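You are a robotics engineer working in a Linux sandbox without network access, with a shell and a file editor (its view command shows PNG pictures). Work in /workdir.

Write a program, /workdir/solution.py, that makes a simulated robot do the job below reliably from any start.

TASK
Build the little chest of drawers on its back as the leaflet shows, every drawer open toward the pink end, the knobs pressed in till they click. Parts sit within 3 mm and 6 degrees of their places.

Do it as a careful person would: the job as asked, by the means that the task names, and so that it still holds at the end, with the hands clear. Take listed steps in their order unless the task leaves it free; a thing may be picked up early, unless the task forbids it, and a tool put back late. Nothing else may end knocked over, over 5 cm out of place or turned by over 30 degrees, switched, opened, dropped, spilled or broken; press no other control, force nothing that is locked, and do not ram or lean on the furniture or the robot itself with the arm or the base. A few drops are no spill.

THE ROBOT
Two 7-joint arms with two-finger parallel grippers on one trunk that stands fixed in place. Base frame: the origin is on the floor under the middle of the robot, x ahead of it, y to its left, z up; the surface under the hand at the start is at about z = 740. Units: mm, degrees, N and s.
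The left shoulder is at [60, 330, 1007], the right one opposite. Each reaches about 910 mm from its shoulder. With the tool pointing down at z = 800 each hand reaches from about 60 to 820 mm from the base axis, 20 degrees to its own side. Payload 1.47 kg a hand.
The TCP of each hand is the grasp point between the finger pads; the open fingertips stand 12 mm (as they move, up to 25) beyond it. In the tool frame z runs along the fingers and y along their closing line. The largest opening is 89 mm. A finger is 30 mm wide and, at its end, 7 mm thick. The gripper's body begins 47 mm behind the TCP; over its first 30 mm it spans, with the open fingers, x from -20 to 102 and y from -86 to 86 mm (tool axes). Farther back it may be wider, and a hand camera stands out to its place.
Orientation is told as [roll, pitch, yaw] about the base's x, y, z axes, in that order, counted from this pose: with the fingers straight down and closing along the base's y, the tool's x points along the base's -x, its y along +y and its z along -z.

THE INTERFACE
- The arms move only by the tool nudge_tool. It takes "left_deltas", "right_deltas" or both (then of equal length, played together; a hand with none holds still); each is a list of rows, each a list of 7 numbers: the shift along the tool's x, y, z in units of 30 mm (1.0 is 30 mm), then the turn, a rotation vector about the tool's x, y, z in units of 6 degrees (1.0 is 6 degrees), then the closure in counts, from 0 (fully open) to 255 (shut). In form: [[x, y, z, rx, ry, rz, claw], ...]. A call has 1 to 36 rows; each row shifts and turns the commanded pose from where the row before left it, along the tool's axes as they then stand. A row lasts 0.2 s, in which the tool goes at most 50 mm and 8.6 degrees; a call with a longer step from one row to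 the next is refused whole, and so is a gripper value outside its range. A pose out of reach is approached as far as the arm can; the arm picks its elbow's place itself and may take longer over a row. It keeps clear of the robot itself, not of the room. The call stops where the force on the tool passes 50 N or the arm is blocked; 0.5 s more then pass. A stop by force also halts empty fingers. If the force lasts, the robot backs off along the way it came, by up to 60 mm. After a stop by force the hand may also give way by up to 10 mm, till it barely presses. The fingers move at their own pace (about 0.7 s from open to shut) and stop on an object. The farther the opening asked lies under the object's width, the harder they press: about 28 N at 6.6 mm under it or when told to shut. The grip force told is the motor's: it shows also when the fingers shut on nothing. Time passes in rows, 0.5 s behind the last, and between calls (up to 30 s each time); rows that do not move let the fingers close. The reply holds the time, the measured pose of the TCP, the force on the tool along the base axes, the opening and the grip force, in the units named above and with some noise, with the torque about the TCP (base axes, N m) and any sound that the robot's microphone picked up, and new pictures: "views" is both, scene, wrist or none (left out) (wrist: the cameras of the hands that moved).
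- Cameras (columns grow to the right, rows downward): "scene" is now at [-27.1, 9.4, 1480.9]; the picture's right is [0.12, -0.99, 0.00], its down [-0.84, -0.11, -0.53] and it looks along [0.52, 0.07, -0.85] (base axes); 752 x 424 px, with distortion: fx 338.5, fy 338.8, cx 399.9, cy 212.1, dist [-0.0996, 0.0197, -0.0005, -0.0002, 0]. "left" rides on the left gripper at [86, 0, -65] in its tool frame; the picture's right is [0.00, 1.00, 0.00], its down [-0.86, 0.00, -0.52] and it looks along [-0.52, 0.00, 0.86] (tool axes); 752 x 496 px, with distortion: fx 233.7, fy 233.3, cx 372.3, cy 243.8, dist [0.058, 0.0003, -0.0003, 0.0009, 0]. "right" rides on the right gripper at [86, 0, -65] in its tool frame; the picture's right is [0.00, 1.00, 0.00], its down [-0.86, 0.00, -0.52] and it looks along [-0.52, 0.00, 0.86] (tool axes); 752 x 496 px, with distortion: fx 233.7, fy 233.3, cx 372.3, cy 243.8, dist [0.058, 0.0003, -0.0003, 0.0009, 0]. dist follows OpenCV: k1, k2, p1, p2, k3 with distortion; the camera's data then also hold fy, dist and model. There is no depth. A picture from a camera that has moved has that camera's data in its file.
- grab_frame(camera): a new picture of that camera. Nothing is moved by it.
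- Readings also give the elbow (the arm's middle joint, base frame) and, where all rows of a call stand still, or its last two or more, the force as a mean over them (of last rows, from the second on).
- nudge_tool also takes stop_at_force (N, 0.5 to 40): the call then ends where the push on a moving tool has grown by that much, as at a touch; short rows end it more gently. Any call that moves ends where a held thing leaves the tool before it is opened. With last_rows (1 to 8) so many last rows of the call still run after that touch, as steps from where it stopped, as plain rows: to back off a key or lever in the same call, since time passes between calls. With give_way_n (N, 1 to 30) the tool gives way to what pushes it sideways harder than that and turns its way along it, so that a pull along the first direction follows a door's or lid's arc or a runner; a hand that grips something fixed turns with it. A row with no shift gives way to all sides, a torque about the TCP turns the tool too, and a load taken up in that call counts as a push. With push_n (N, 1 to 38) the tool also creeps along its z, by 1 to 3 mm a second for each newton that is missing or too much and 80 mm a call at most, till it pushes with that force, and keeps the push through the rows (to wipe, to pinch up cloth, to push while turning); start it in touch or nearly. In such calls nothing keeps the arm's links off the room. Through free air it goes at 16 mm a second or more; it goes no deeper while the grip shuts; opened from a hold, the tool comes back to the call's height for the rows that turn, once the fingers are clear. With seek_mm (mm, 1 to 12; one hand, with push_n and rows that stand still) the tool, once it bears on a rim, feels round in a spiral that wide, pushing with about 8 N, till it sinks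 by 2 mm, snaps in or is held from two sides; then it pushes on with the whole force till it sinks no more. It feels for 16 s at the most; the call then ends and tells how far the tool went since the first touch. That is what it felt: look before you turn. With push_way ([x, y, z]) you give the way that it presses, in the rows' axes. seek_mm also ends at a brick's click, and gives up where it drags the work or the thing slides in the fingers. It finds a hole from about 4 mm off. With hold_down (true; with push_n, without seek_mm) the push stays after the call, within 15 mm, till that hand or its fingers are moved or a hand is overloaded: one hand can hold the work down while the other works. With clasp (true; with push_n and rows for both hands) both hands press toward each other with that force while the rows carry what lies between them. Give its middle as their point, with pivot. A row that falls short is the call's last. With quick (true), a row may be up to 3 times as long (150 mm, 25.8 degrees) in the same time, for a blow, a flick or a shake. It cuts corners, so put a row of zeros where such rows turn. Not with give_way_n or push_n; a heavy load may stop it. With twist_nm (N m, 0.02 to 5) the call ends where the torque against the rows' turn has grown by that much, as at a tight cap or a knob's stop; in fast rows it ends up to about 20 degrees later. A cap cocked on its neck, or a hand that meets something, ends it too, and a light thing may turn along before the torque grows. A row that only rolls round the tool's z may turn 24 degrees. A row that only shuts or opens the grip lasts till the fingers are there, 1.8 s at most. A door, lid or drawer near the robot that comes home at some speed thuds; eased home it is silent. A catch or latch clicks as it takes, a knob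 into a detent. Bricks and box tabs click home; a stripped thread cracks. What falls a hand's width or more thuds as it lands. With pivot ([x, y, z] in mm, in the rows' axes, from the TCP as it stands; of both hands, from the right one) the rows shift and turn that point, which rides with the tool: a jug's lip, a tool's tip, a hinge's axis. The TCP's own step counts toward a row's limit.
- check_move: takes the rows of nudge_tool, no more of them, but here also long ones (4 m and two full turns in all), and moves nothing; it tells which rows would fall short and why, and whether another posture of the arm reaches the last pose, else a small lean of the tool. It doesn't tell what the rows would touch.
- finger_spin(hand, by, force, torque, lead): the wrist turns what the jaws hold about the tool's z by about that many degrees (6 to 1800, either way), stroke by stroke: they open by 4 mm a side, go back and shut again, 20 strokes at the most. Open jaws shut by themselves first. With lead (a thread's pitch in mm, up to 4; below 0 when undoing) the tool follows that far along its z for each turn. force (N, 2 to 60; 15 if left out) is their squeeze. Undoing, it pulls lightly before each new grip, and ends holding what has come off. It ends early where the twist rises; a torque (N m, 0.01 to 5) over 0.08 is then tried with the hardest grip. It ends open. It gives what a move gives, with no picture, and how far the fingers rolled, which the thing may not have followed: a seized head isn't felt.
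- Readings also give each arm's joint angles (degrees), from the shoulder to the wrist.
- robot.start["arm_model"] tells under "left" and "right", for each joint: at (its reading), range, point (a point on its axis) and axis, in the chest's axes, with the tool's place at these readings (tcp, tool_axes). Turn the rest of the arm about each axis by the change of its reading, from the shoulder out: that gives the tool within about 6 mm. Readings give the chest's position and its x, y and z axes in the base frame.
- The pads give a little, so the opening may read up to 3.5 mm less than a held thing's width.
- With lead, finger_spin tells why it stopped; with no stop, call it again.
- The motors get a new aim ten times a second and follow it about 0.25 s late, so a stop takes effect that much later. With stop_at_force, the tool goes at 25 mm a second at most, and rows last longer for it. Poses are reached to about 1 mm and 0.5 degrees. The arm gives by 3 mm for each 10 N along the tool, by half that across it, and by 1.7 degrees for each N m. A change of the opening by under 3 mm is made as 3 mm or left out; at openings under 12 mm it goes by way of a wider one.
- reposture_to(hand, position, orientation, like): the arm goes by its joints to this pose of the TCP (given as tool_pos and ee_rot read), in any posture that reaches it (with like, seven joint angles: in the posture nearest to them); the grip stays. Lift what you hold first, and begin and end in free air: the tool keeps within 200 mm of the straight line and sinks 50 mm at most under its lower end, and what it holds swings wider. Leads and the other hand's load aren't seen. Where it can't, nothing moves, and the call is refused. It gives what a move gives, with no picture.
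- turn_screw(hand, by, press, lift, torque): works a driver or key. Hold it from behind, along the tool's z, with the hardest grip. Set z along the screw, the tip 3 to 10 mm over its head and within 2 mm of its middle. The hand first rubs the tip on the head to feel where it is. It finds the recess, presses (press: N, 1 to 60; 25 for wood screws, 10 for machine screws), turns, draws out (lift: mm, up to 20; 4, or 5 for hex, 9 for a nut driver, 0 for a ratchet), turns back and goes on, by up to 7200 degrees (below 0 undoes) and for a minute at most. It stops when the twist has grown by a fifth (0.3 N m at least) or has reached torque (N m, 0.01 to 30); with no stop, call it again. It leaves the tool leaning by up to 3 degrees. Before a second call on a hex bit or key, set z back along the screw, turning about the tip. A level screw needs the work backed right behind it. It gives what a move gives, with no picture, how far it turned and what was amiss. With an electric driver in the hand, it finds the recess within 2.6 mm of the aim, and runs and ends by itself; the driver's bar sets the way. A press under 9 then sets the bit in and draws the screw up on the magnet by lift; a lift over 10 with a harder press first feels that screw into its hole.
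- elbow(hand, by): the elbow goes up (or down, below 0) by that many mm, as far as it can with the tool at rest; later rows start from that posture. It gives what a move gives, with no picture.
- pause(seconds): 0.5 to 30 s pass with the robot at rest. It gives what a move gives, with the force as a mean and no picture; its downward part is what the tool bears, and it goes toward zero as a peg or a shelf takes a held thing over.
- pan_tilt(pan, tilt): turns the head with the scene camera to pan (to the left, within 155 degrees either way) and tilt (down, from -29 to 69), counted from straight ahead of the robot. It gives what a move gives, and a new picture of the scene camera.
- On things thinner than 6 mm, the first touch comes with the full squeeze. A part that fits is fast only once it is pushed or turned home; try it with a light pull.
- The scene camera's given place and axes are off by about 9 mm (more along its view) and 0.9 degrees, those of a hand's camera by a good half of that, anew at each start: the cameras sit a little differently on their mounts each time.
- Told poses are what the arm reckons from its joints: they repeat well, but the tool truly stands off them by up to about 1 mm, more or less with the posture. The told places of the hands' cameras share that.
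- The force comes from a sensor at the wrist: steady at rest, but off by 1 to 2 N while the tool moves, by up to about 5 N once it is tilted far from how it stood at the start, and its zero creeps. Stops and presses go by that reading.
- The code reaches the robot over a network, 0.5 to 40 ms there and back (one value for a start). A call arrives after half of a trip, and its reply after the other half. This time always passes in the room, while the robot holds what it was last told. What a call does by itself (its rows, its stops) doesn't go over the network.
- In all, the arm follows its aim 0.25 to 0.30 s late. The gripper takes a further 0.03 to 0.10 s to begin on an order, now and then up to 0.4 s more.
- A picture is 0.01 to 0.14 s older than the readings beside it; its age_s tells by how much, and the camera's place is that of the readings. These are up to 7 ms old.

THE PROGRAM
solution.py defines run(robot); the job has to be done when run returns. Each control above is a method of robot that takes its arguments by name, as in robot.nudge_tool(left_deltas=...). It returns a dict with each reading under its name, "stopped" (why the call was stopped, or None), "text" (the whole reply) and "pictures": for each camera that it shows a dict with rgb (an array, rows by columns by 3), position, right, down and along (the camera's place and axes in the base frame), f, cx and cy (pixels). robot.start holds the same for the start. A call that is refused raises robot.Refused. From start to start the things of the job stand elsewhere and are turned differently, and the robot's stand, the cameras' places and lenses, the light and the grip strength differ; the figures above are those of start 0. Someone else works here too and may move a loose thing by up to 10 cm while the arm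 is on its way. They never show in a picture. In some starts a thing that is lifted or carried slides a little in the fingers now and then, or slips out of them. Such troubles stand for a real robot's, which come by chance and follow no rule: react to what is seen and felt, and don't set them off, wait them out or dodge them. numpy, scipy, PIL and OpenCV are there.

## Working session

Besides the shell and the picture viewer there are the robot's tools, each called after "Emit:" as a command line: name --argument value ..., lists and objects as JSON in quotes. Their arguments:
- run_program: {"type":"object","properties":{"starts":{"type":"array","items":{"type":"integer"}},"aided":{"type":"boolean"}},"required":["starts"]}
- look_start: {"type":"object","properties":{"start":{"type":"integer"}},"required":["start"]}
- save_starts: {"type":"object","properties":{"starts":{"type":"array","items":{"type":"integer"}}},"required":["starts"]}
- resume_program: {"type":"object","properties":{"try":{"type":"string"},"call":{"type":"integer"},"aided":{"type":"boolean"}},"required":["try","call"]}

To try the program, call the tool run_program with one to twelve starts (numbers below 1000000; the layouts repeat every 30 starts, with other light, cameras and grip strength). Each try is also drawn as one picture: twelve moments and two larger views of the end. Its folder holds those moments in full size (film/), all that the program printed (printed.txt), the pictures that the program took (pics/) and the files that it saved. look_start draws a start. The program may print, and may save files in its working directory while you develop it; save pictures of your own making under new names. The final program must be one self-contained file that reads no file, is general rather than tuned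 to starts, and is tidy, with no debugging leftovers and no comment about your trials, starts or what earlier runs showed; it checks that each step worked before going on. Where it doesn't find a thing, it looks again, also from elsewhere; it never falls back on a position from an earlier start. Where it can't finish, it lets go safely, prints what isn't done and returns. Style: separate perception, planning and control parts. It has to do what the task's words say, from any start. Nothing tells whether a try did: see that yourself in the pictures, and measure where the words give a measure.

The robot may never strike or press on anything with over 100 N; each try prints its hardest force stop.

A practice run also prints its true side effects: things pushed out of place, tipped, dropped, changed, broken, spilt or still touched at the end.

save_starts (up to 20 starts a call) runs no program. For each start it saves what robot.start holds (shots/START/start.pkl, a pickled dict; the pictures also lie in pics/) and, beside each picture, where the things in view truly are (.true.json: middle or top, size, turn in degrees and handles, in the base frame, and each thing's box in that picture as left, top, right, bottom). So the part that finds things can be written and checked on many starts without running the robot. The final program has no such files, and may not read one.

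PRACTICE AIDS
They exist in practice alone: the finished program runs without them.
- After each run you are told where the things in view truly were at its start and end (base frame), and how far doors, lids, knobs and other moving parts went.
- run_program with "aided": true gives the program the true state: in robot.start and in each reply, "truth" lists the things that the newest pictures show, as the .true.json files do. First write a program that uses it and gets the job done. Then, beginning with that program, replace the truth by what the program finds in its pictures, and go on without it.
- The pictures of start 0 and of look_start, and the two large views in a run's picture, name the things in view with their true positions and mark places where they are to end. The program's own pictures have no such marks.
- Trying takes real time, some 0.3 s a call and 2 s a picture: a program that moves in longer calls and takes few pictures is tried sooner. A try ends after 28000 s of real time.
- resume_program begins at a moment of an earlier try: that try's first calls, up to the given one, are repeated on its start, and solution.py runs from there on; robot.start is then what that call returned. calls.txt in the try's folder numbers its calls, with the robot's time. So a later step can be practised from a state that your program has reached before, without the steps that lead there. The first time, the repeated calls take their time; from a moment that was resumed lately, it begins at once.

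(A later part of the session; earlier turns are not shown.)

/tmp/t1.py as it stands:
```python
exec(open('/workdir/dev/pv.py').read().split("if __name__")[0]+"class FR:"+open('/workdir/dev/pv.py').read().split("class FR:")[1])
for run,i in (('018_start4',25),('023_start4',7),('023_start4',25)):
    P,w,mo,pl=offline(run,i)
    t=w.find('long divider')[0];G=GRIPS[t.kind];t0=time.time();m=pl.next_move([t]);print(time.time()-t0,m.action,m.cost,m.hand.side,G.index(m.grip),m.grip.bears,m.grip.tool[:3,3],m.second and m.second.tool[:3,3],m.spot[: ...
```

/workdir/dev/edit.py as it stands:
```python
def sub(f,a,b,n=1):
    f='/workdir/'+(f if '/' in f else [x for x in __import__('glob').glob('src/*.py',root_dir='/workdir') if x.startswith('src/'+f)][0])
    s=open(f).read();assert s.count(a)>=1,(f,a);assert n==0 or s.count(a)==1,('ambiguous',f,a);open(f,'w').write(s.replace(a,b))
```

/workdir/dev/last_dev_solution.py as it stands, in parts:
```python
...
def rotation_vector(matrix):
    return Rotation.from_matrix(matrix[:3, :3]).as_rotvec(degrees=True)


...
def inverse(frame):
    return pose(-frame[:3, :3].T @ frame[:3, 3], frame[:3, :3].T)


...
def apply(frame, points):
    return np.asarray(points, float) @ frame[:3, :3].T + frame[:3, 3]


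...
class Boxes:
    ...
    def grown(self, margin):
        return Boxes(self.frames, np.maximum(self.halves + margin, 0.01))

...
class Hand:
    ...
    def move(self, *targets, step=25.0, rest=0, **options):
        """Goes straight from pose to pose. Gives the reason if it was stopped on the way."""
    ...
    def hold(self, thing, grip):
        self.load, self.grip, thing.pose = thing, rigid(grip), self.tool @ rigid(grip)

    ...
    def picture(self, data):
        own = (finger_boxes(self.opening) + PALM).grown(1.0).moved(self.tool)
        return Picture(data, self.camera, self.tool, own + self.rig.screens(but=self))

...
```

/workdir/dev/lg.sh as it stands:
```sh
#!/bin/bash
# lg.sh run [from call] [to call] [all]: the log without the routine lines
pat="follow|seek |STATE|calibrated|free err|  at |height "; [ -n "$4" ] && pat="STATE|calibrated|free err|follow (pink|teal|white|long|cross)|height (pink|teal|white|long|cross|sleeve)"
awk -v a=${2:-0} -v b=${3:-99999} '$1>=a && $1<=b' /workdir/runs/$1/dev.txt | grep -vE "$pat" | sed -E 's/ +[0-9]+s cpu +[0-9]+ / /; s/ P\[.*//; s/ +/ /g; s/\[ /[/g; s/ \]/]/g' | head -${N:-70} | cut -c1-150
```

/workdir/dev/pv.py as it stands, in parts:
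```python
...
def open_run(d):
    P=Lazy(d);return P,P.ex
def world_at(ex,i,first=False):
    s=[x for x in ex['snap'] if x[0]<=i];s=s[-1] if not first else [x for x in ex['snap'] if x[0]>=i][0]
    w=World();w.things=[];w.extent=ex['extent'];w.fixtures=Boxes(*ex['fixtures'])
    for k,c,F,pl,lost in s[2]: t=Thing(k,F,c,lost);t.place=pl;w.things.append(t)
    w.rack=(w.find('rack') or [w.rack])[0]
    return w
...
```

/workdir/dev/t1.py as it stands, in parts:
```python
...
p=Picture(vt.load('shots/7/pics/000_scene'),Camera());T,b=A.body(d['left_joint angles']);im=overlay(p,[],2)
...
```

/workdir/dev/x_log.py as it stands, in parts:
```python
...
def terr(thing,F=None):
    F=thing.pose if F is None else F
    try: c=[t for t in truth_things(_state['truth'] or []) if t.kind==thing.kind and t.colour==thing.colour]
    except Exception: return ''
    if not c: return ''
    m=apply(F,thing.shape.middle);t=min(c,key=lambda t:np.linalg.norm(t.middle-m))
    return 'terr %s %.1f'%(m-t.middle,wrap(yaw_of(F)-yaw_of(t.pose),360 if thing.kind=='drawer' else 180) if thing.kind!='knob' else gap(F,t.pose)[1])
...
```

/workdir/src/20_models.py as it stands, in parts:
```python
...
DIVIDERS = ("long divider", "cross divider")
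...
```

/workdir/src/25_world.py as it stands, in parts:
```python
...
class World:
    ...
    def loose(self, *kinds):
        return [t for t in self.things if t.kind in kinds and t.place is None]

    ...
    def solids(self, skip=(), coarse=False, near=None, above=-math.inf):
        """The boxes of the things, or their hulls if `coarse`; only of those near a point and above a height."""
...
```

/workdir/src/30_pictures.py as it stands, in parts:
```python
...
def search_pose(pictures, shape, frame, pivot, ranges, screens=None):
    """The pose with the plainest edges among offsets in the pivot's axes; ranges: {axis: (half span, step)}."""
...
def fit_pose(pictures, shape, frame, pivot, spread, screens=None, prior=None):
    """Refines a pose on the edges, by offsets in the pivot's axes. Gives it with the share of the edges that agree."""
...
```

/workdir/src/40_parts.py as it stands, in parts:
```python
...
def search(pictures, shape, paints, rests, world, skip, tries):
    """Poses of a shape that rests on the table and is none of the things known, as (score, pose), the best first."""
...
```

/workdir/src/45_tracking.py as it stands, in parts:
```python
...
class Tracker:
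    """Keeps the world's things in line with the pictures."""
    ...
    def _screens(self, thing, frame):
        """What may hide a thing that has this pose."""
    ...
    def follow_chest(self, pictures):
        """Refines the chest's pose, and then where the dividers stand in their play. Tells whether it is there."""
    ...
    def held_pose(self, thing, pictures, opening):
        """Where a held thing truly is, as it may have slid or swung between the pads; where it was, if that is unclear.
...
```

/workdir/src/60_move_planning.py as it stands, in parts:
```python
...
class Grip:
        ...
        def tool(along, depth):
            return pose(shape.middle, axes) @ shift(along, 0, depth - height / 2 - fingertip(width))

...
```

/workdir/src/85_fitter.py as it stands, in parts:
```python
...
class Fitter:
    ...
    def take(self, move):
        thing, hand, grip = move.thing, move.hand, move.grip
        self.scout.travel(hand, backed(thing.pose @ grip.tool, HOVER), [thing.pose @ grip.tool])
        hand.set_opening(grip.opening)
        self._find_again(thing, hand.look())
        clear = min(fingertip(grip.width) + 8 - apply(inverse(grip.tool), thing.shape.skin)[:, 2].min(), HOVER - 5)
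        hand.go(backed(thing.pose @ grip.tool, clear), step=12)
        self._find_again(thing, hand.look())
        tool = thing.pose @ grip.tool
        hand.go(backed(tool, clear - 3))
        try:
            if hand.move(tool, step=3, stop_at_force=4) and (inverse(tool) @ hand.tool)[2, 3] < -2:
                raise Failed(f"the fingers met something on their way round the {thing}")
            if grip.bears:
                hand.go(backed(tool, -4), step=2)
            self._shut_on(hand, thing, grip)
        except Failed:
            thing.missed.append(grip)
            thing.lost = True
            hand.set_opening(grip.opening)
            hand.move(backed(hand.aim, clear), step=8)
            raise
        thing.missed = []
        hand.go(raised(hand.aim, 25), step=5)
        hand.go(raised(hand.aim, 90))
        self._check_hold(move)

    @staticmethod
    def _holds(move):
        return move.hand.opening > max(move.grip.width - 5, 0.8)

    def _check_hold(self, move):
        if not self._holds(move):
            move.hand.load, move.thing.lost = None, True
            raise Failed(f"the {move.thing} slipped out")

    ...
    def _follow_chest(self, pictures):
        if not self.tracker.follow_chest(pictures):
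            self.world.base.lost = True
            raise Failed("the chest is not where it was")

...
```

```bash
cd /workdir; N=75 dev/lg.sh 040_start13 125 205 | cut -c1-190
```

```text
 127 p39 held2 cross divider d[0.2 0.24 -0.57 0.02 -0.47 0.] terr [1.74 -1.9 2.42] 0.2
 129 p39 guard 3 stop err[0.15 0.28 6.05 0.48 0.42 -0.11] F[0.1 0.3 0.2]
 132 p41 held2 cross divider d[-0.16 0.07 0.33 0.01 -0.6 -0.03] terr [1.98 -2.1 2.47] 0.2
 134 p41 guard 3 stop err[-0.13 0.38 5.82 -0.03 0.02 -0.02] F[-0.4 0.5 -0.4]
 137 p43 held2 cross divider d[0.1 0.11 -0.32 -0.08 -0.65 -0.04] terr [2.06 -2.12 3.37] 0.3
 139 p43 guard 3 stop err[0.26 0.34 5.94 0.22 0.23 0.08] F[-0.2 0.4 0.]
 142 p45 held2 cross divider d[-0.04 -0.17 -0.01 0.05 -0.52 0.] terr [1.86 -1.92 3.15] 0.3
 144 p45 guard 3 stop err[-0.5 0.36 6.35 0.15 -0.05 0.15] F[-0.1 0.3 0.]
 147 p47 held2 cross divider d[0.02 -0.27 0.38 -0.02 -0.58 0.02] terr [1.22 -2.32 2.43] 0.3
 149 p47 guard 3 stop err[0.14 -0.12 6.18 -0.13 0.08 0.23] F[-0.3 0.2 0.3]
 152 p49 held2 cross divider d[0.24 0.1 -0.16 0.03 -0.48 -0.] terr [1.56 -2.16 2.74] 0.2
 154 p49 guard 3 stop err[-0.33 0.35 5.97 -0.03 0.01 -0.18] F[-0.3 0.1 0.8]
 157 p51 held2 cross divider d[-0.08 0.12 -0.16 -0.02 -0.33 0.04] terr [1.3 -2.24 2.51] -0.3
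 159 p51 guard 3 stop err[-0.1 -0.17 6.13 0.28 0.2 -0.1] F[-0.2 0.3 0.7]
 162 p53 held2 cross divider d[-0.02 -0.01 0.06 -0.02 -0.13 -0.] terr [2.07 -2.59 2.23] 0.2
 164 p53 guard 3 stop err[-0.35 -0.38 6.17 0. -0.14 -0.01] F[-0.2 0.4 0.3]
 167 p55 held2 cross divider d[0.02 0.14 -0.18 -0.01 -0.7 -0.] terr [2.02 -1.82 2.52] 0.2
 169 p55 guard 3 stop err[-0.17 0.07 6.06 0. 0.2 0.04] F[-0.3 0. 0.7]
 172 p57 held2 cross divider d[0.14 -0.19 -0.14 0.05 -0.6 -0.05] terr [1.34 -1.78 2.3] 0.2
 174 p57 guard 3 stop err[-0.42 0.16 6.82 0.1 -0.05 0.18] F[-0.3 -0.4 1.]
 177 p59 held2 cross divider d[0.14 0.2 0.09 -0. -0.13 0.01] terr [2.28 -2.61 2.81] 0.3
 179 p59 guard 3 stop err[-0.05 -0.14 5.84 0.15 0.29 -0.1] F[-0.3 -0.2 0.5]
 182 p61 held2 cross divider d[-0.14 -0.1 0.11 0.05 -0.33 0.06] terr [1.87 -1.93 3.27] -0.2
 186 p61 guard 6 stop err[0.48 -0.19 4.23 0.18 0.04 0.07] F[-0.3 0. 0.9]
 189 p61 guard 6 stop err[0.32 -0.39 4.23 0.12 -0.04 0.07] F[-0.2 0. 0.8]
 192 p61 guard 6 stop err[0.56 -0.56 4.13 0.12 -0.04 0.07] F[0. 0.1 0.7]
 195 p63 held2 cross divider d[0.1 -0.01 0.15 -0.07 -0.46 -0.02] terr [2.16 -2.13 2.62] 0.3
 197 p63 guard 3 stop err[0.57 -0.2 6.2 -0.03 0.06 0.04] F[-0.4 0.1 0.2]
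 200 p65 held2 cross divider d[0.06 -0.3 -0. 0.02 -0.28 0.03] terr [1.61 -1.97 2.46] 0.3
 202 p65 guard 3 stop err[0.45 -0.47 5.71 0.05 -0.05 0.] F[-0.2 0.1 -0.5]
 202 p65 FAILED the cross divider does not go in
 203 p65 shut 2.9 g24.5
 205 p65 PLAN hand over cross divider [498.66 115.75 856.38] left g0 c16.5 spot [337.99 -130. 940.] HANDOVER g13
```

```bash
cd /workdir; cat src/45*.py
```

```text
# ======================================================================================
# Perception: keeping track of the parts
# ======================================================================================


def spun(frame, shape, axis):
    """The pose turned half round one of its own axes, about the shape's middle."""
    return frame @ pose(shape.middle) @ turn(*(180 * np.eye(3)[axis])) @ pose(-shape.middle)


def face_unevenness(pictures, frame, side, screens):
    """How unevenly lit a drawer's big face is in its best view: an open side is uneven. None without such a view."""
    grid = np.stack(np.meshgrid(np.arange(-22, 23, 2.0), [19.0 * side], np.arange(8, 53, 2.0)), -1).reshape(-1, 3)
    points, middle = apply(frame, grid), apply(frame, grid.mean(0))
    sizes = [side * frame[:3, 1] @ (p.eye - middle) * p.focal[0] / ((p.eye - middle) ** 2).sum() for p in pictures]
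    for k in np.argsort(sizes)[::-1]:
        if sizes[k] > 0.13 and pictures[k].shows(points, screens).all():
            light = np.log(sample(pictures[k].smooth, pictures[k].project(points)).sum(1) + 6)
            light = cv2.blur(light.reshape(23, 23), (3, 3)).ravel()
            plane = np.c_[np.ones(len(grid)), grid[:, ::2]]
            return float(np.std(light - plane @ np.linalg.lstsq(plane, light, rcond=None)[0]))
    return None


def shows_hole(pictures, frame, screens):
    """Whether the drawer's face that should have the hole has it; None if no picture looks at that face."""
    angles = np.arange(8) * math.pi / 4
    ring = np.c_[np.cos(angles), np.sin(angles), np.zeros(8)]
    spots = np.array([(x, y, DEPTH) for x in (-1.5, 0, 1.5) for y in (-1.5, 0, 1.5)])
    face = apply(frame, DEPTH * UP)
    sizes = [frame[:3, 2] @ (p.eye - face) * p.focal[0] / ((p.eye - face) ** 2).sum() * p.shows(face[None], screens)[0]
             for p in pictures]
    if max(sizes, default=0) < 0.3:
        return None
    picture = pictures[int(np.argmax(sizes))]

    def light(points):
        return sample(picture.smooth, picture.project(apply(frame, points))).sum(-1)

    return bool((light(spots) / light(spots[:, None] + 6 * ring).min(1)).min() < 0.85)


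class Tracker:
    """Keeps the world's things in line with the pictures."""

    def __init__(self, world):
        self.world = world

    def _mates(self, thing):
        """The things that move with this one."""
        return [thing] if thing.place is None else self.world.chest

    def _screens(self, thing, frame):
        """What may hide a thing that has this pose."""
        middle, screens = apply(frame, thing.shape.middle), Boxes()
        for mate in self._mates(thing):
            if mate is not thing:
                screens += mate.shape.boxes.moved(frame @ inverse(thing.pose) @ mate.pose)
        above = middle[2] - 3 if thing.kind == "knob" else -math.inf
        return (screens + self.world.solids(self._mates(thing), near=middle, above=above)).grown(-0.2)

    def _fit(self, thing, frame, pictures, wide=1.0):
        """Slides and turns a pose, at its height, to where the pictures show the thing. Also how well they agree."""
        shape, screens = thing.shape, self._screens(thing, frame)
        views = nearest_views(pictures, apply(frame, shape.middle), 4, 0.7 * shape.half[1])
        if thing.kind == "knob":
            def match(start, reach, yaws, cell):
                yaws = yaws if abs(frame[2, 2]) < 0.5 else [0]
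                return match_silhouette(views[:3], shape, paints_of("knob"), start, reach, yaws, screens, cell)

            alike, turned = (match(frame, 6 * wide, yaws, 0.6) for yaws in (range(-24, 25, 12), range(36, 325, 12)))
            return match(turned[0] if turned[1] > alike[1] + 0.06 else alike[0], 2, range(-10, 11, 2), 0.3)
        swing = wide * min(5.0, 170 / np.linalg.norm(shape.half))
        ranges = {0: (3 * wide, 0.75 * wide), 1: (3 * wide, 0.75 * wide), 5: (swing, swing / 4)}
        if thing.kind in DIVIDERS and frame[2, 2] > 0.99:
            pivot, spread = frame, (3, 3, 0.01, 2, 0, 3)
        else:
            pivot, spread = pose(apply(frame, shape.middle)), (3, 3, 0.01, 0, 0, 3)
        return fit_pose(views, shape, search_pose(views, shape, frame, pivot, ranges, screens), pivot, spread, screens)

    def _fit_freely(self, thing, frame, witnesses):
        """Refines a pose in all six ways. Also gives how well edges and paint agree with it."""
        pictures, shape, screens = [w.picture for w in witnesses], thing.shape, self._screens(thing, frame)
        if thing.kind == "knob":
            return self._fit(thing, frame, pictures)
        frame, merit = fit_pose(pictures, shape, self._turned_right(thing, frame, pictures),
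                                pose(apply(frame, shape.middle)), [3] * 6, screens)
        paint, seen = np.sum([w.paint_at(apply(frame, shape.core)) for w in witnesses], (0, 2))
        return levelled(frame, shape), merit * paint / max(seen, 0.4 * len(shape.core))

    def _turned_right(self, thing, frame, pictures):
        """Of the poses with the same silhouette, the one that the details show; in doubt, the nearest to the last."""
        shape, screens = thing.shape, self.world.solids([thing], coarse=True).grown(2)
        options = [frame, spun(frame, shape, 2)]
        options += [spun(option, shape, 1) for option in options]

        def merit(option):
            nearness = -gap(option, thing.pose)[1] / 1000
            if thing.kind == "drawer":
                mouth, bottom = (face_unevenness(pictures, option, side, screens) for side in (-1, 1))
                holes = [shows_hole(pictures, end, screens) for end in (option, spun(option, shape, 1))]
                votes = [0 if u is None else np.clip((u - 0.065) / 0.03, -1, 1) for u in (mouth, bottom)]
                votes += [0 if h is None else 2 * h - 1 for h in holes]
                return np.dot(votes, (1, -1, 1, -1)) + nearness
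            if thing.kind in DIVIDERS:
                views = nearest_views(pictures, apply(frame, shape.middle), 3, 20)
                outlines = [Outline(p, shape, option, self._screens(thing, option)) for p in views]
                return sum(o.strength(option[None])[0] - 0.2 * len(o.points) for o in outlines if len(o.points)) + nearness
            return option[2, 2] + nearness

        return frame if thing.kind == "knob" else max(options, key=merit)

    def _moved(self, thing, frame):
        """Takes over a new pose; what is built together moves together."""
        motion = frame @ inverse(thing.pose)
        if gap(frame, thing.pose)[0] > 8:
            thing.missed = []
        for part in self._mates(thing):
            part.pose, part.lost = rigid(motion @ part.pose), False

    def _looks(self, thing):
        """The shape and the paints by which a thing's silhouette is known."""
        if thing.place is None or thing.kind == "back":
            return thing.shape, paints_of(thing.kind, thing.colour)
        return Shape(thing.shape.hull, []), ["blue", "board", "gold"] + list(ROWS)

    def in_view(self, thing, picture):
        """Whether nothing hides the place where the thing should be."""
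        return sample(picture.open_pixels(self._screens(thing, thing.pose)), picture.project(thing.skin)).mean() > 0.85

    def follow(self, thing, pictures):
        """Refines the pose of a thing that should be about where it was. Tells whether it is there."""
        frame, merit = self._fit(thing, thing.pose, pictures)
        if merit < 0.75 and thing.kind != "knob":
            rough, score = match_silhouette(nearest_views(pictures, thing.middle, 3), *self._looks(thing), thing.pose, 14,
                                            np.arange(-12, 13, 3), self.world.solids(self._mates(thing)).grown(1.5))
            if score > 0.2:
                frame, merit = max((frame, merit), self._fit(thing, rough, pictures), key=lambda fit: fit[1])
        if merit < (0.3 if thing.kind == "knob" else 0.42):
            return False
        lying = thing.kind in DIVIDERS and abs(frame[2, 2]) < 0.8
        self._moved(thing, self._turned_right(thing, frame, pictures) if thing.kind == "drawer" or lying else frame)
        return True

    def candidates(self, thing, pictures, rests=None, tries=4):
        """Rough poses of a lost thing as it may rest on the table, as (score, pose), the best first."""
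        if thing.place is not None:
            rests = [(shift(z=TABLE + thing.place[2, 3]), 180)]
        found = search(pictures, *self._looks(thing), rests or RESTS[thing.kind], self.world, self._mates(thing), tries)
        others = self.world.solids(self._mates(thing), coarse=True)
        return [(score, frame) for score, frame in found
                if score > 0.15 and others.distance(apply(frame, [thing.shape.middle]))[0] > 0]

    def seek(self, thing, pictures, rests=None):
        """Searches the whole table for a lost thing. Tells whether it was found."""
        fits = [(score, *self._fit(thing, frame, pictures, 1.4)) for score, frame in self.candidates(thing, pictures, rests)[:4]]
        fits = [fit for fit in fits if fit[2] > (0.3 if thing.kind == "knob" else 0.45)]
        if fits:
            frame = max(fits, key=lambda fit: fit[2] * math.sqrt(fit[0]))[1]
            self._moved(thing, self._turned_right(thing, frame, pictures) if thing.place is None else
                        min(frame, spun(frame, thing.shape, 2), key=lambda option: gap(option, thing.pose)[1]))
        return bool(fits)

    def seek_anyhow(self, thing, pictures, near, reach):
        """Searches round a place for a loose part, however it lies. Tells whether it was found."""
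        known = self.world.solids([thing]).grown(-0.3)
        witnesses = [Witness(p, paints_of(thing.kind, thing.colour), known) for p in pictures]
        frames = knob_poses(witnesses, near, reach) if thing.kind == "knob" else \
            tumbled_poses(witnesses, thing.shape, near, reach)
        seats = {tuple(place[:2, 3]): self.world.seat(place) for place in self.world.places_for(thing)}
        slots = [self.world.rack.pose @ shift(0, k * RACK_PITCH, RACK_FLOOR) for k in (-1, 0, 1) if thing.kind in DIVIDERS]
        frames += [frame for frame in [*seats.values(), *slots, thing.pose] if np.linalg.norm((frame[:3, 3] - near)[:2]) < reach]
        frames += [self._fit(thing, frame, pictures, 1.4)[0] for _, frame in self.candidates(thing, pictures, tries=2)[:2]]
        frame, merit = max((self._fit_freely(thing, frame, witnesses) for frame in frames), key=lambda fit: fit[1],
                           default=(None, 0))
        if merit > 0.4:
            self._moved(thing, frame)
        return merit > 0.4

    def seek_in_rack(self, dividers, pictures):
        """Finds these dividers side by side in their rack. Tells whether all of them were found."""
        others, best = self.world.solids(dividers).grown(1.5), (0.55 * len(dividers), None)
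        for spot in rack_spots(pictures, self.world, others):
            boards = top_edges(nearest_views(pictures, spot, 3), spot, others, len(dividers))
            for order in itertools.permutations(boards, len(dividers)):
                scores, frames = zip(*(board[thing.kind] for board, thing in zip(order, dividers)))
                if all(abs(wrap(yaw_of(frame) - yaw_of(frames[0]), 180)) < 7 for frame in frames):
                    best = max(best, (sum(scores), frames), key=lambda option: option[0])
            if best[0] > 0.75 * len(dividers):
                break
        for thing, frame in zip(dividers, best[1] or ()):
            self._moved(thing, frame)
        found = best[1] is not None and all([self.follow(thing, pictures) for thing in dividers])
        if found and len(dividers) == 3:
            middle = np.mean([thing.middle for thing in dividers], 0)
            self._moved(self.world.rack, flat_pose(*middle[:2], TABLE, yaw_of(dividers[0].pose)))
        return found

    def glimpse(self, thing, pictures):
        """Places a standing thing roughly, by its silhouette alone."""
        for score, frame in self.candidates(thing, pictures, [UPRIGHT], 3)[:1]:
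            if score > 0.3:
                self._moved(thing, frame)

    def follow_chest(self, pictures):
        """Refines the chest's pose, and then where the dividers stand in their play. Tells whether it is there."""
        if not self.follow(self.world.base, pictures):
            return False
        for part in self.world.chest:
            if part.kind in DIVIDERS:
                screens, seat = self.world.solids([part], near=part.middle).grown(-0.2), self.world.seat(part.place)
                part.pose = fit_pose(pictures, part.shape, seat, seat, (0, 0.3, 0, 0, 0, 0.25), screens)[0]
        return True

    def opening_for(self, thing, place, picture):
        """The seat of a part, moved to the middle of the opening that it has to go through."""
        seat = self.world.seat(place)
        if thing.kind == "knob":
            top = seat[:3, 3] - KNOB_COLLAR * UP
            drawer = min((t for t in self.world.chest if t.kind == "drawer"), key=lambda t: np.linalg.norm(t.middle - top))
            pixel = find_hole(picture, top, 3)
            if pixel is not None and picture.shows(top[None], thing.shape.boxes.grown(2).moved(thing.pose))[0]:
                drawer.pose = pose(picture.on_level(pixel, top[2])[0] - apply(drawer.pose, DEPTH * UP)) @ drawer.pose
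            return pose(apply(drawer.pose, (DEPTH + KNOB_COLLAR) * UP), seat[:3, :3])
        if thing.kind == "drawer":
            for part in self.world.chest:
                home = self.world.seat(part.place)
                if part.kind in DIVIDERS and abs(apply(inverse(home), seat[:3, 3])[1]) < 35:
                    offset = apply(inverse(part.pose), seat[:3, 3])[1] - apply(inverse(home), seat[:3, 3])[1]
                    seat = pose(-offset / 2 * home[:3, 1]) @ seat
            seat = seat @ shift(x=math.copysign(0.2, place[0, 3]))
        return seat

    def height_over_seat(self, thing, pictures):
        """Fits a part that has been let go in the chest. Gives how high it stands; None if it isn't seen there."""
        seat = self.world.seat(thing.place)
        if thing.kind == "knob":
            others = self.world.solids([thing], above=seat[2, 3])
            scores = [match_silhouette([p], thing.shape, paints_of("knob"), seat, 3, [0], others, 0.5)[1] for p in pictures]
            return 0.0 if max(scores) > 0.2 else None
        screens, fits = self.world.solids([thing], near=thing.middle).grown(-0.2), []
        for height in (0, 4, 8, 12, 16, 20):
            fits.append(fit_pose(pictures, thing.shape, raised(seat, height), seat, (0.4, 0.4, 30, 0.1, 0.1, 0.5), screens))
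            if fits[-1][1] > 0.7:
                break
        frame, merit = max(fits, key=lambda fit: fit[1])
        return frame[2, 3] - seat[2, 3] if merit > 0.35 else None

    def held_pose(self, thing, pictures, opening):
        """Where a held thing truly is, as it may have slid or swung between the pads; where it was, if that is unclear.

        The first picture is the holding hand's, which sees a board that it pinches only edge-on."""
        if thing.kind == "knob":
            fits = [match_silhouette(pictures, thing.shape, paints_of("knob"), thing.pose, reach, [0], Boxes(), 0.25)
                    for reach in (2.5, 7)]
            frame, score = fits[bool(fits[1][1] > fits[0][1] + 0.1)]
            sharper, merit = centred_on_top(pictures[0], frame) if frame[2, 2] > 0.9 else (None, 0)
            return sharper if merit > 0.5 else frame if score > 0.45 else thing.pose
        screens, watched = self.world.solids([thing], near=thing.middle).grown(-0.2), len(pictures) > 1
        pivot, free = pictures[0].tool @ shift(z=fingertip(opening) - 9), (2, 1, 2, 0.4, 2, 0.3)
        start = search_pose(pictures, thing.shape, thing.pose, pivot, {0: (1.5, 0.5), 1: (1.5, 0.5)}, screens)
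        frame, merit = fit_pose(pictures, thing.shape, start, pivot, free if watched else (1, 1, 0.2, 0.4, 0.6, 0.3),
                                screens, thing.pose)
        if watched or merit < 0.7 and (thing.kind not in DIVIDERS or opening > 10):
            start = search_pose(pictures[-1:], thing.shape, frame, pivot, {0: (9, 1), 2: (12, 1), 4: (16, 1)}, screens)
            other = fit_pose(pictures, thing.shape, start, pivot, free, screens)
            if other[1] > merit + (0.03 if watched else 0.12):
                frame, merit = other
        return frame if merit > 0.3 else thing.pose
```

```bash
cd /workdir; N=75 dev/lg.sh 040_start13 100 127 | cut -c1-190; python3 dev/pv.py 040_start13 37,38,63,64 1
```

```text
 105 p31 shut 3.2 g24.6
 114 p33 held2 cross divider d[3.14 0.53 -2.53 0.02 -0.36 0.14] terr [1.22 -1.53 2.8] 0.1
 117 p35 held2 cross divider d[0.31 0.14 -0.08 -0.17 0.25 -0.07] terr [1.23 -2.73 3.15] 0.1
 119 p35 guard 3 stop err[0.48 0.46 6.48 -0.22 0.11 -0.14] F[-0.2 -0.1 1.4]
 122 p37 held2 cross divider d[-0.16 -0.37 0.09 -0.03 -0.31 -0.06] terr [1.84 -2. 3.05] 0.2
 124 p37 guard 3 stop err[-0.2 0.07 5.88 0.14 0.22 -0.13] F[-0.9 0.7 2.4]
 127 p39 held2 cross divider d[0.2 0.24 -0.57 0.02 -0.47 0.] terr [1.74 -1.9 2.42] 0.2
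```

View /workdir/v/a.png

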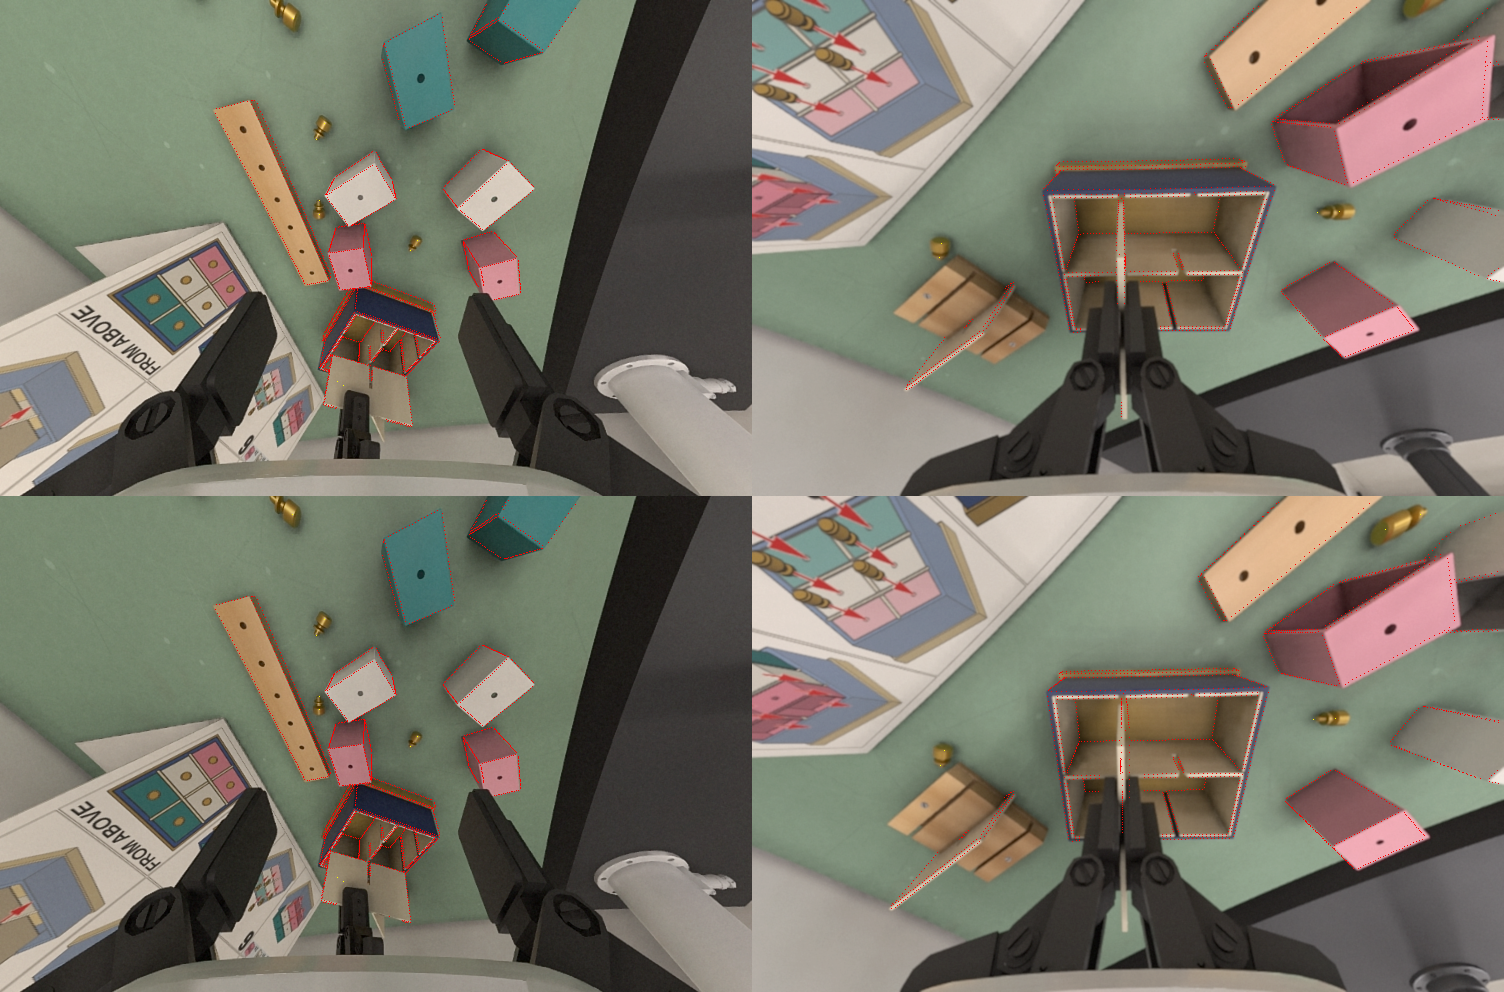

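```bash
cd /workdir; python3 dev/pv.py 040_start13 33,35,37,63 5 300,270,455,460 >/dev/null; python3 - <<'E'
exec(open('/tmp/t1.py').read().split('\n')[0])
P,ex=open_run('runs/040_start13')
for i in range(28,40): print(i,P.files[i].split('/')[-1],P.log[i]['position'],P.log[i]['correction'][:3,3],rotation_vector(P.log[i]['correction']))
ims=[]
for i,j in ((32,32),(33,33)):
    for snap in (31,34):
        w=world_at(ex,snap);p=P[i]
        it=[(t.shape,t.pose,w.solids([t]).grown(-.2)) for t in w.things if not t.lost and t.kind!='knob']
print([ (s[0],s[1]) for s in ex['snap'] if 28<s[0]<40])
E
```

```text
28 116_left [542.3 171.9 974.4] [ 1.14 -1.09 -3.36] [0.45 0.34 0.93]
29 120_left [455.6  12.6 974. ] [ 1.14 -1.09 -3.36] [0.45 0.34 0.93]
30 123_left [559.  192.5 937.8] [ 1.14 -1.09 -3.36] [0.45 0.34 0.93]
31 125_left [560.2 193.5 902.3] [ 1.14 -1.09 -3.36] [0.45 0.34 0.93]
32 138_left [580.9  49.5 974.7] [ 1.14 -1.09 -3.36] [0.45 0.34 0.93]
33 139_right [ 419.1 -203.  1005.9] [ 2.06 -0.31 -1.86] [-0.47  0.02 -0.39]
34 141_left [578.   52.3 937.6] [ 1.14 -1.09 -3.36] [0.45 0.34 0.93]
35 143_right [ 419.1 -203.1 1005.9] [ 2.06 -0.31 -1.86] [-0.47  0.02 -0.39]
36 147_left [577.9  52.9 937.2] [ 1.14 -1.09 -3.36] [0.45 0.34 0.93]
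37 148_right [ 419.1 -203.1 1005.9] [ 2.06 -0.31 -1.86] [-0.47  0.02 -0.39]
38 152_left [577.7  52.2 937. ] [ 1.14 -1.09 -3.36] [0.45 0.34 0.93]
39 153_right [ 419.1 -203.1 1005.9] [ 2.06 -0.31 -1.86] [-0.47  0.02 -0.39]
[(29, 'follow'), (30, 'follow'), (31, 'follow'), (33, 'held'), (33, 'follow'), (35, 'held'), (35, 'follow'), (37, 'held'), (37, 'follow'), (39, 'held'), (39, 'follow')]
```

View /workdir/v/a.png

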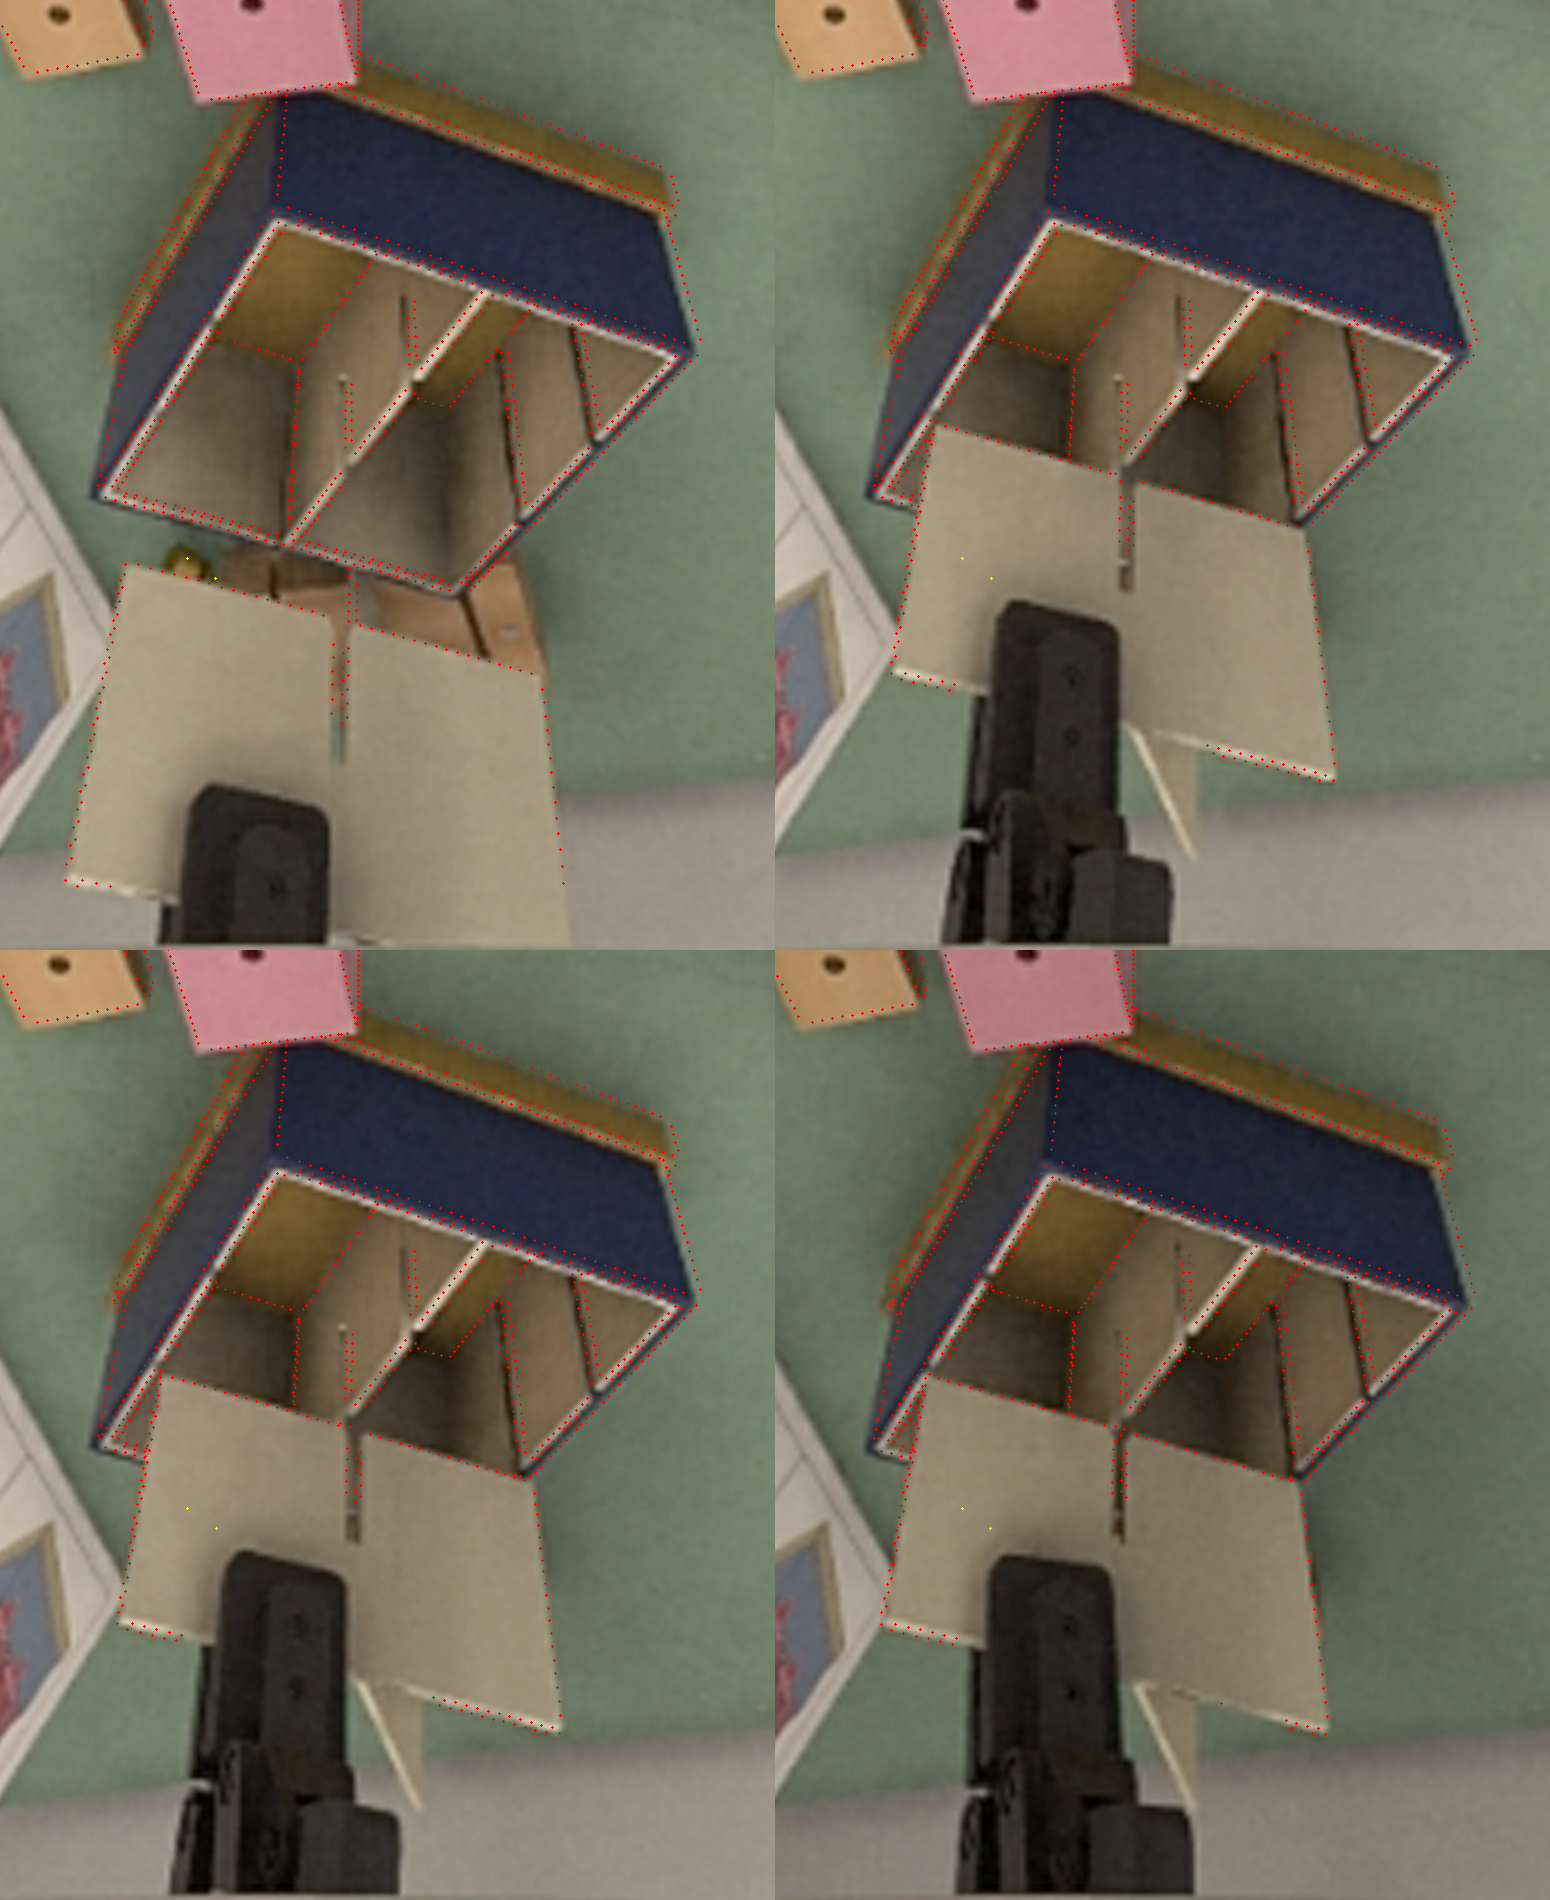

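```bash
cd /workdir; python3 - <<'E'
exec(open('/workdir/dev/edit.py').read())
sub('45','''    def opening_for(self''','''    def align(self, picture):
        """Turns a picture's camera so that it shows the chest where it is known to be: the arms disagree a little."""
        base = self.world.base
        screens, eye = self._screens(base, base.pose), picture.frame
        start = search_pose([picture], base.shape, base.pose, eye, {3: (1.2, 0.2), 4: (1.2, 0.2)}, screens)
        frame, merit = fit_pose([picture], base.shape, start, eye, (0.7, 0.7, 0.7, 1, 1, 0.3), screens, base.pose)
        if merit > 0.5:
            picture.told = base.pose @ inverse(frame) @ picture.told

    def opening_for(self''')
sub('85','''        self._check_hold(move)
        hand.hold(move.thing, inverse(pictures[0].tool)''','''        self._check_hold(move)
        if move.watched and move.action == "build in":
            self._follow_chest(pictures[:1])
            self.tracker.align(pictures[1])
        hand.hold(move.thing, inverse(pictures[0].tool)''')
E
sed -n 1,200p dev/x_log.py | grep -n "held" ; cat > /tmp/k16.py <<'E'
exec(open('/tmp/t1.py').read().split('\n')[0])
for d in sys.argv[1:]:
    P,ex=open_run('runs/'+d);seen=0;last=None
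    L=[l for l in open(f'runs/{d}/dev.txt') if 'held2' in l]
    for l in L:
        i=int(re.search(r' p(\d+) ',l).group(1));terr=np.array(re.search(r'terr \[([^\]]*)\]',l).group(1).split(),float)
        s=[x for x in ex['snap'] if x[0]==i and x[1]=='held']
        if not s or not any(x[0]==i and x[1]=='follow' for x in ex['snap']): continue
        w=world_at(ex,i);T=Tracker(w);pics=[P[i-1],P[i]]
        th=min(w.loose(*DIVIDERS),key=lambda t:np.linalg.norm(t.middle-pics[0].tool[:3,3]));old=th.pose
        n=len(w.chest);seen=seen+1 if n==last else 0;last=n
        if seen>2: continue
        b0=w.base.pose;T.follow_chest(pics[:1]);told=pics[1].told;T.align(pics[1]);new=T.held_pose(th,pics,3)
        th.pose=new;T.follow_chest(pics)
        ax=old[:3,:3];print(d,i,str(th),'old',terr@ax,'new',(terr+apply(new,th.shape.middle)-apply(old,th.shape.middle))@ax,'chest',(w.base.pose-b0)[:3,3]@ax,'cam',rotation_vector(inverse(told)@pics[1].told),'tilt %.1f %.1f'%(math.degrees(old[2,0]),math.degrees(new[2,0])))
E
python3 /tmp/k16.py 040_start13 040_start10 040_start7 040_start8 040_start14 040_start19
```

```text
46:wrapm(Tracker,'held_pose',lambda s,r,b,t,p,o:(snap('held'),f'held{len(p)} {t} d{vec(shift(z=-15)@inverse(p[0].tool)@r@inverse(b)@p[0].tool@shift(z=15))} {terr(t,r)}')[1],lambda s,t,p,o:t.pose.copy())
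040_start13 24 long divider old [0.34 0.39 0.89] new [ 0.49  0.42 -0.19] chest [ 0.45 -0.07  0.  ] cam [0.03 0.39 0.01] tilt 0.0 0.3
040_start13 26 long divider old [-0.19 -0.09  0.81] new [ 0.58 -0.09  0.62] chest [ 0.51 -0.26  0.01] cam [ 0.14  0.27 -0.17] tilt 0.1 0.3
040_start13 33 cross divider old [-1.88  0.42  2.82] new [-0.03  0.5   0.48] chest [-0.03  0.08  0.  ] cam [0.25 0.27 0.01] tilt 0.6 0.7
040_start13 35 cross divider old [-2.68  1.36  3.14] new [-0.99  1.41  0.41] chest [ 0.   -0.01  0.01] cam [0.24 0.47 0.26] tilt -0.2 0.2
040_start13 37 cross divider old [-2.68  0.42  3.05] new [-0.24  0.51  0.62] chest [-0.03  0.02  0.01] cam [ 0.24  0.25 -0.07] tilt 0.1 -0.2
040_start10 24 long divider old [-1.2  -3.69 -2.57] new [-0.92 -3.91 -3.07] chest [ 0.17 -0.1   0.01] cam [0.08 0.26 0.07] tilt -0.1 0.2
040_start10 26 long divider old [-0.25 -4.21 -3.54] new [ 0.3  -4.27 -3.83] chest [ 0.18 -0.1   0.01] cam [0.07 0.26 0.06] tilt -0.2 0.0
040_start10 28 long divider old [-0.28 -3.33 -3.09] new [-0.14 -3.34 -3.27] chest [ 0.09 -0.04  0.  ] cam [0.08 0.25 0.02] tilt 2.5 3.6
040_start10 39 cross divider old [-0.14 -0.32  2.36] new [ 1.09 -0.32  0.57] chest [0.06 0.08 0.01] cam [ 0.23  0.16 -0.05] tilt -0.0 -0.3
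040_start10 41 cross divider old [-0.6   0.33  1.57] new [ 0.92  0.44 -0.24] chest [0.03 0.05 0.01] cam [ 0.2   0.17 -0.03] tilt -0.4 -0.4
040_start10 46 cross divider old [-0.06  0.35  2.64] new [1.   0.48 0.52] chest [0.06 0.05 0.  ] cam [0.26 0.27 0.05] tilt -0.0 -0.2
040_start10 48 cross divider old [-0.64  0.56  2.09] new [ 0.34  0.91 -1.1 ] chest [0.05 0.03 0.01] cam [0.32 0.47 0.34] tilt -0.4 0.4
040_start10 50 cross divider old [ 0.07 -0.11  2.73] new [1.6  0.2  0.27] chest [0.04 0.05 0.01] cam [0.27 0.27 0.02] tilt 0.3 0.6
040_start7 27 long divider old [ 0.4  -1.21  0.34] new [ 0.99 -1.21 -0.07] chest [ 0.32 -0.02 -0.  ] cam [ 0.01 -0.12 -0.07] tilt 0.3 0.2
040_start7 29 long divider old [-0.15 -0.86 -0.  ] new [ 0.5  -1.   -0.82] chest [ 0.21 -0.01 -0.01] cam [ 0.06 -0.21 -0.14] tilt 0.3 0.3
040_start7 36 cross divider old [ 0.48 -1.38  0.01] new [ 0.55 -1.4  -0.56] chest [ 0.12 -0.05 -0.  ] cam [ 0.05 -0.03 -0.  ] tilt -0.7 -0.4
040_start7 38 cross divider old [ 0.83 -1.67  0.72] new [ 0.55 -1.67 -0.21] chest [ 0.03 -0.03 -0.01] cam [ 0.14 -0.03 -0.06] tilt 0.0 0.3
040_start7 43 cross divider old [-0.32  1.11  0.4 ] new [-0.32  1.19  0.31] chest [-0.04  0.05 -0.  ] cam [-0.03  0.01 -0.04] tilt 0.3 0.3
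040_start7 45 cross divider old [-0.55  1.19 -0.21] new [-0.44  1.33 -0.5 ] chest [-0.1  -0.01 -0.  ] cam [ 0.04 -0.07 -0.24] tilt -0.1 -0.2
040_start8 24 long divider old [0.07 0.37 0.12] new [ 0.13  0.47 -0.64] chest [-0.05  0.02 -0.  ] cam [-0.04 -0.03  0.05] tilt 0.1 0.1
040_start8 26 long divider old [0.34 0.5  0.41] new [ 0.4   0.49 -0.46] chest [-0.03  0.01 -0.  ] cam [ 0.05 -0.06  0.03] tilt 0.1 -0.1
040_start8 33 cross divider old [-0.04 -0.22  0.25] new [-0.17 -0.22 -0.45] chest [-0.04  0.03 -0.  ] cam [ 0.01 -0.04  0.01] tilt -0.0 -0.2
040_start8 35 cross divider old [-1.17  0.61  0.94] new [-1.08  0.77 -0.39] chest [-0.02  0.02 -0.01] cam [0.22 0.06 0.14] tilt -0.0 -0.6
040_start8 40 cross divider old [-0.1  -0.38  0.04] new [ 0.25 -0.35 -0.99] chest [ 0.04 -0.   -0.  ] cam [ 0.06 -0.08 -0.  ] tilt 0.0 -0.1
040_start8 42 cross divider old [0.02 0.15 0.75] new [ 0.85  0.23 -0.5 ] chest [ 0.07  0.02 -0.  ] cam [ 0.19 -0.2  -0.04] tilt -0.2 -0.1
040_start14 24 long divider old [1.02 0.7  0.54] new [ 0.41  0.69 -0.63] chest [-0.11  0.03 -0.  ] cam [ 0.18 -0.1  -0.02] tilt -0.3 -0.3
040_start14 26 long divider old [0.71 0.11 1.27] new [0.7  0.12 1.31] chest [ 0. -0. -0.] cam [0. 0. 0.] tilt 0.4 0.6
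040_start14 33 cross divider old [0.08 0.55 1.03] new [-0.95  0.46  1.64] chest [-0.05 -0.01 -0.  ] cam [-0.09 -0.05  0.19] tilt -0.2 0.1
040_start14 35 cross divider old [0.02 0.35 1.02] new [-0.1   0.38  0.92] chest [ 0.01  0.   -0.01] cam [0. 0. 0.] tilt 0.2 0.5
040_start14 40 cross divider old [0.75 1.04 0.98] new [1.21 0.94 1.44] chest [-0.02  0.02 -0.  ] cam [ 0.04 -0.17 -0.33] tilt 0.4 -0.6
040_start14 42 cross divider old [-0.19  0.31  0.99] new [-0.09  0.32 -0.31] chest [-0.11  0.02 -0.01] cam [ 0.24 -0.01  0.05] tilt -0.3 -0.7
040_start19 26 long divider old [ 0.77 -0.4   0.36] new [ 1.06 -0.35 -0.61] chest [0.21 0.04 0.  ] cam [ 0.09  0.11 -0.15] tilt 0.5 0.4
040_start19 28 long divider old [-0.8  -0.52  0.26] new [ 0.26 -0.31 -0.82] chest [0.12 0.04 0.  ] cam [ 0.11  0.09 -0.16] tilt -0.0 -0.1
040_start19 35 cross divider old [ 0.12 -1.42  0.46] new [ 0.38 -1.38  0.23] chest [0.29 0.01 0.  ] cam [ 0.1   0.05 -0.14] tilt -0.1 0.1
040_start19 37 cross divider old [-0.84 -1.26  0.93] new [-0.75 -1.2   0.72] chest [0.06 0.01 0.  ] cam [ 0.12  0.06 -0.06] tilt -0.1 0.0
040_start19 42 cross divider old [0.26 0.79 1.13] new [-0.4   0.76  0.34] chest [-0.38  0.01  0.  ] cam [-0.02  0.13 -0.  ] tilt 0.3 0.3
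040_start19 44 cross divider old [0.82 1.12 0.33] new [ 0.39  1.05 -1.06] chest [-0.08 -0.01 -0.  ] cam [0.17 0.13 0.09] tilt -0.2 -0.4
```

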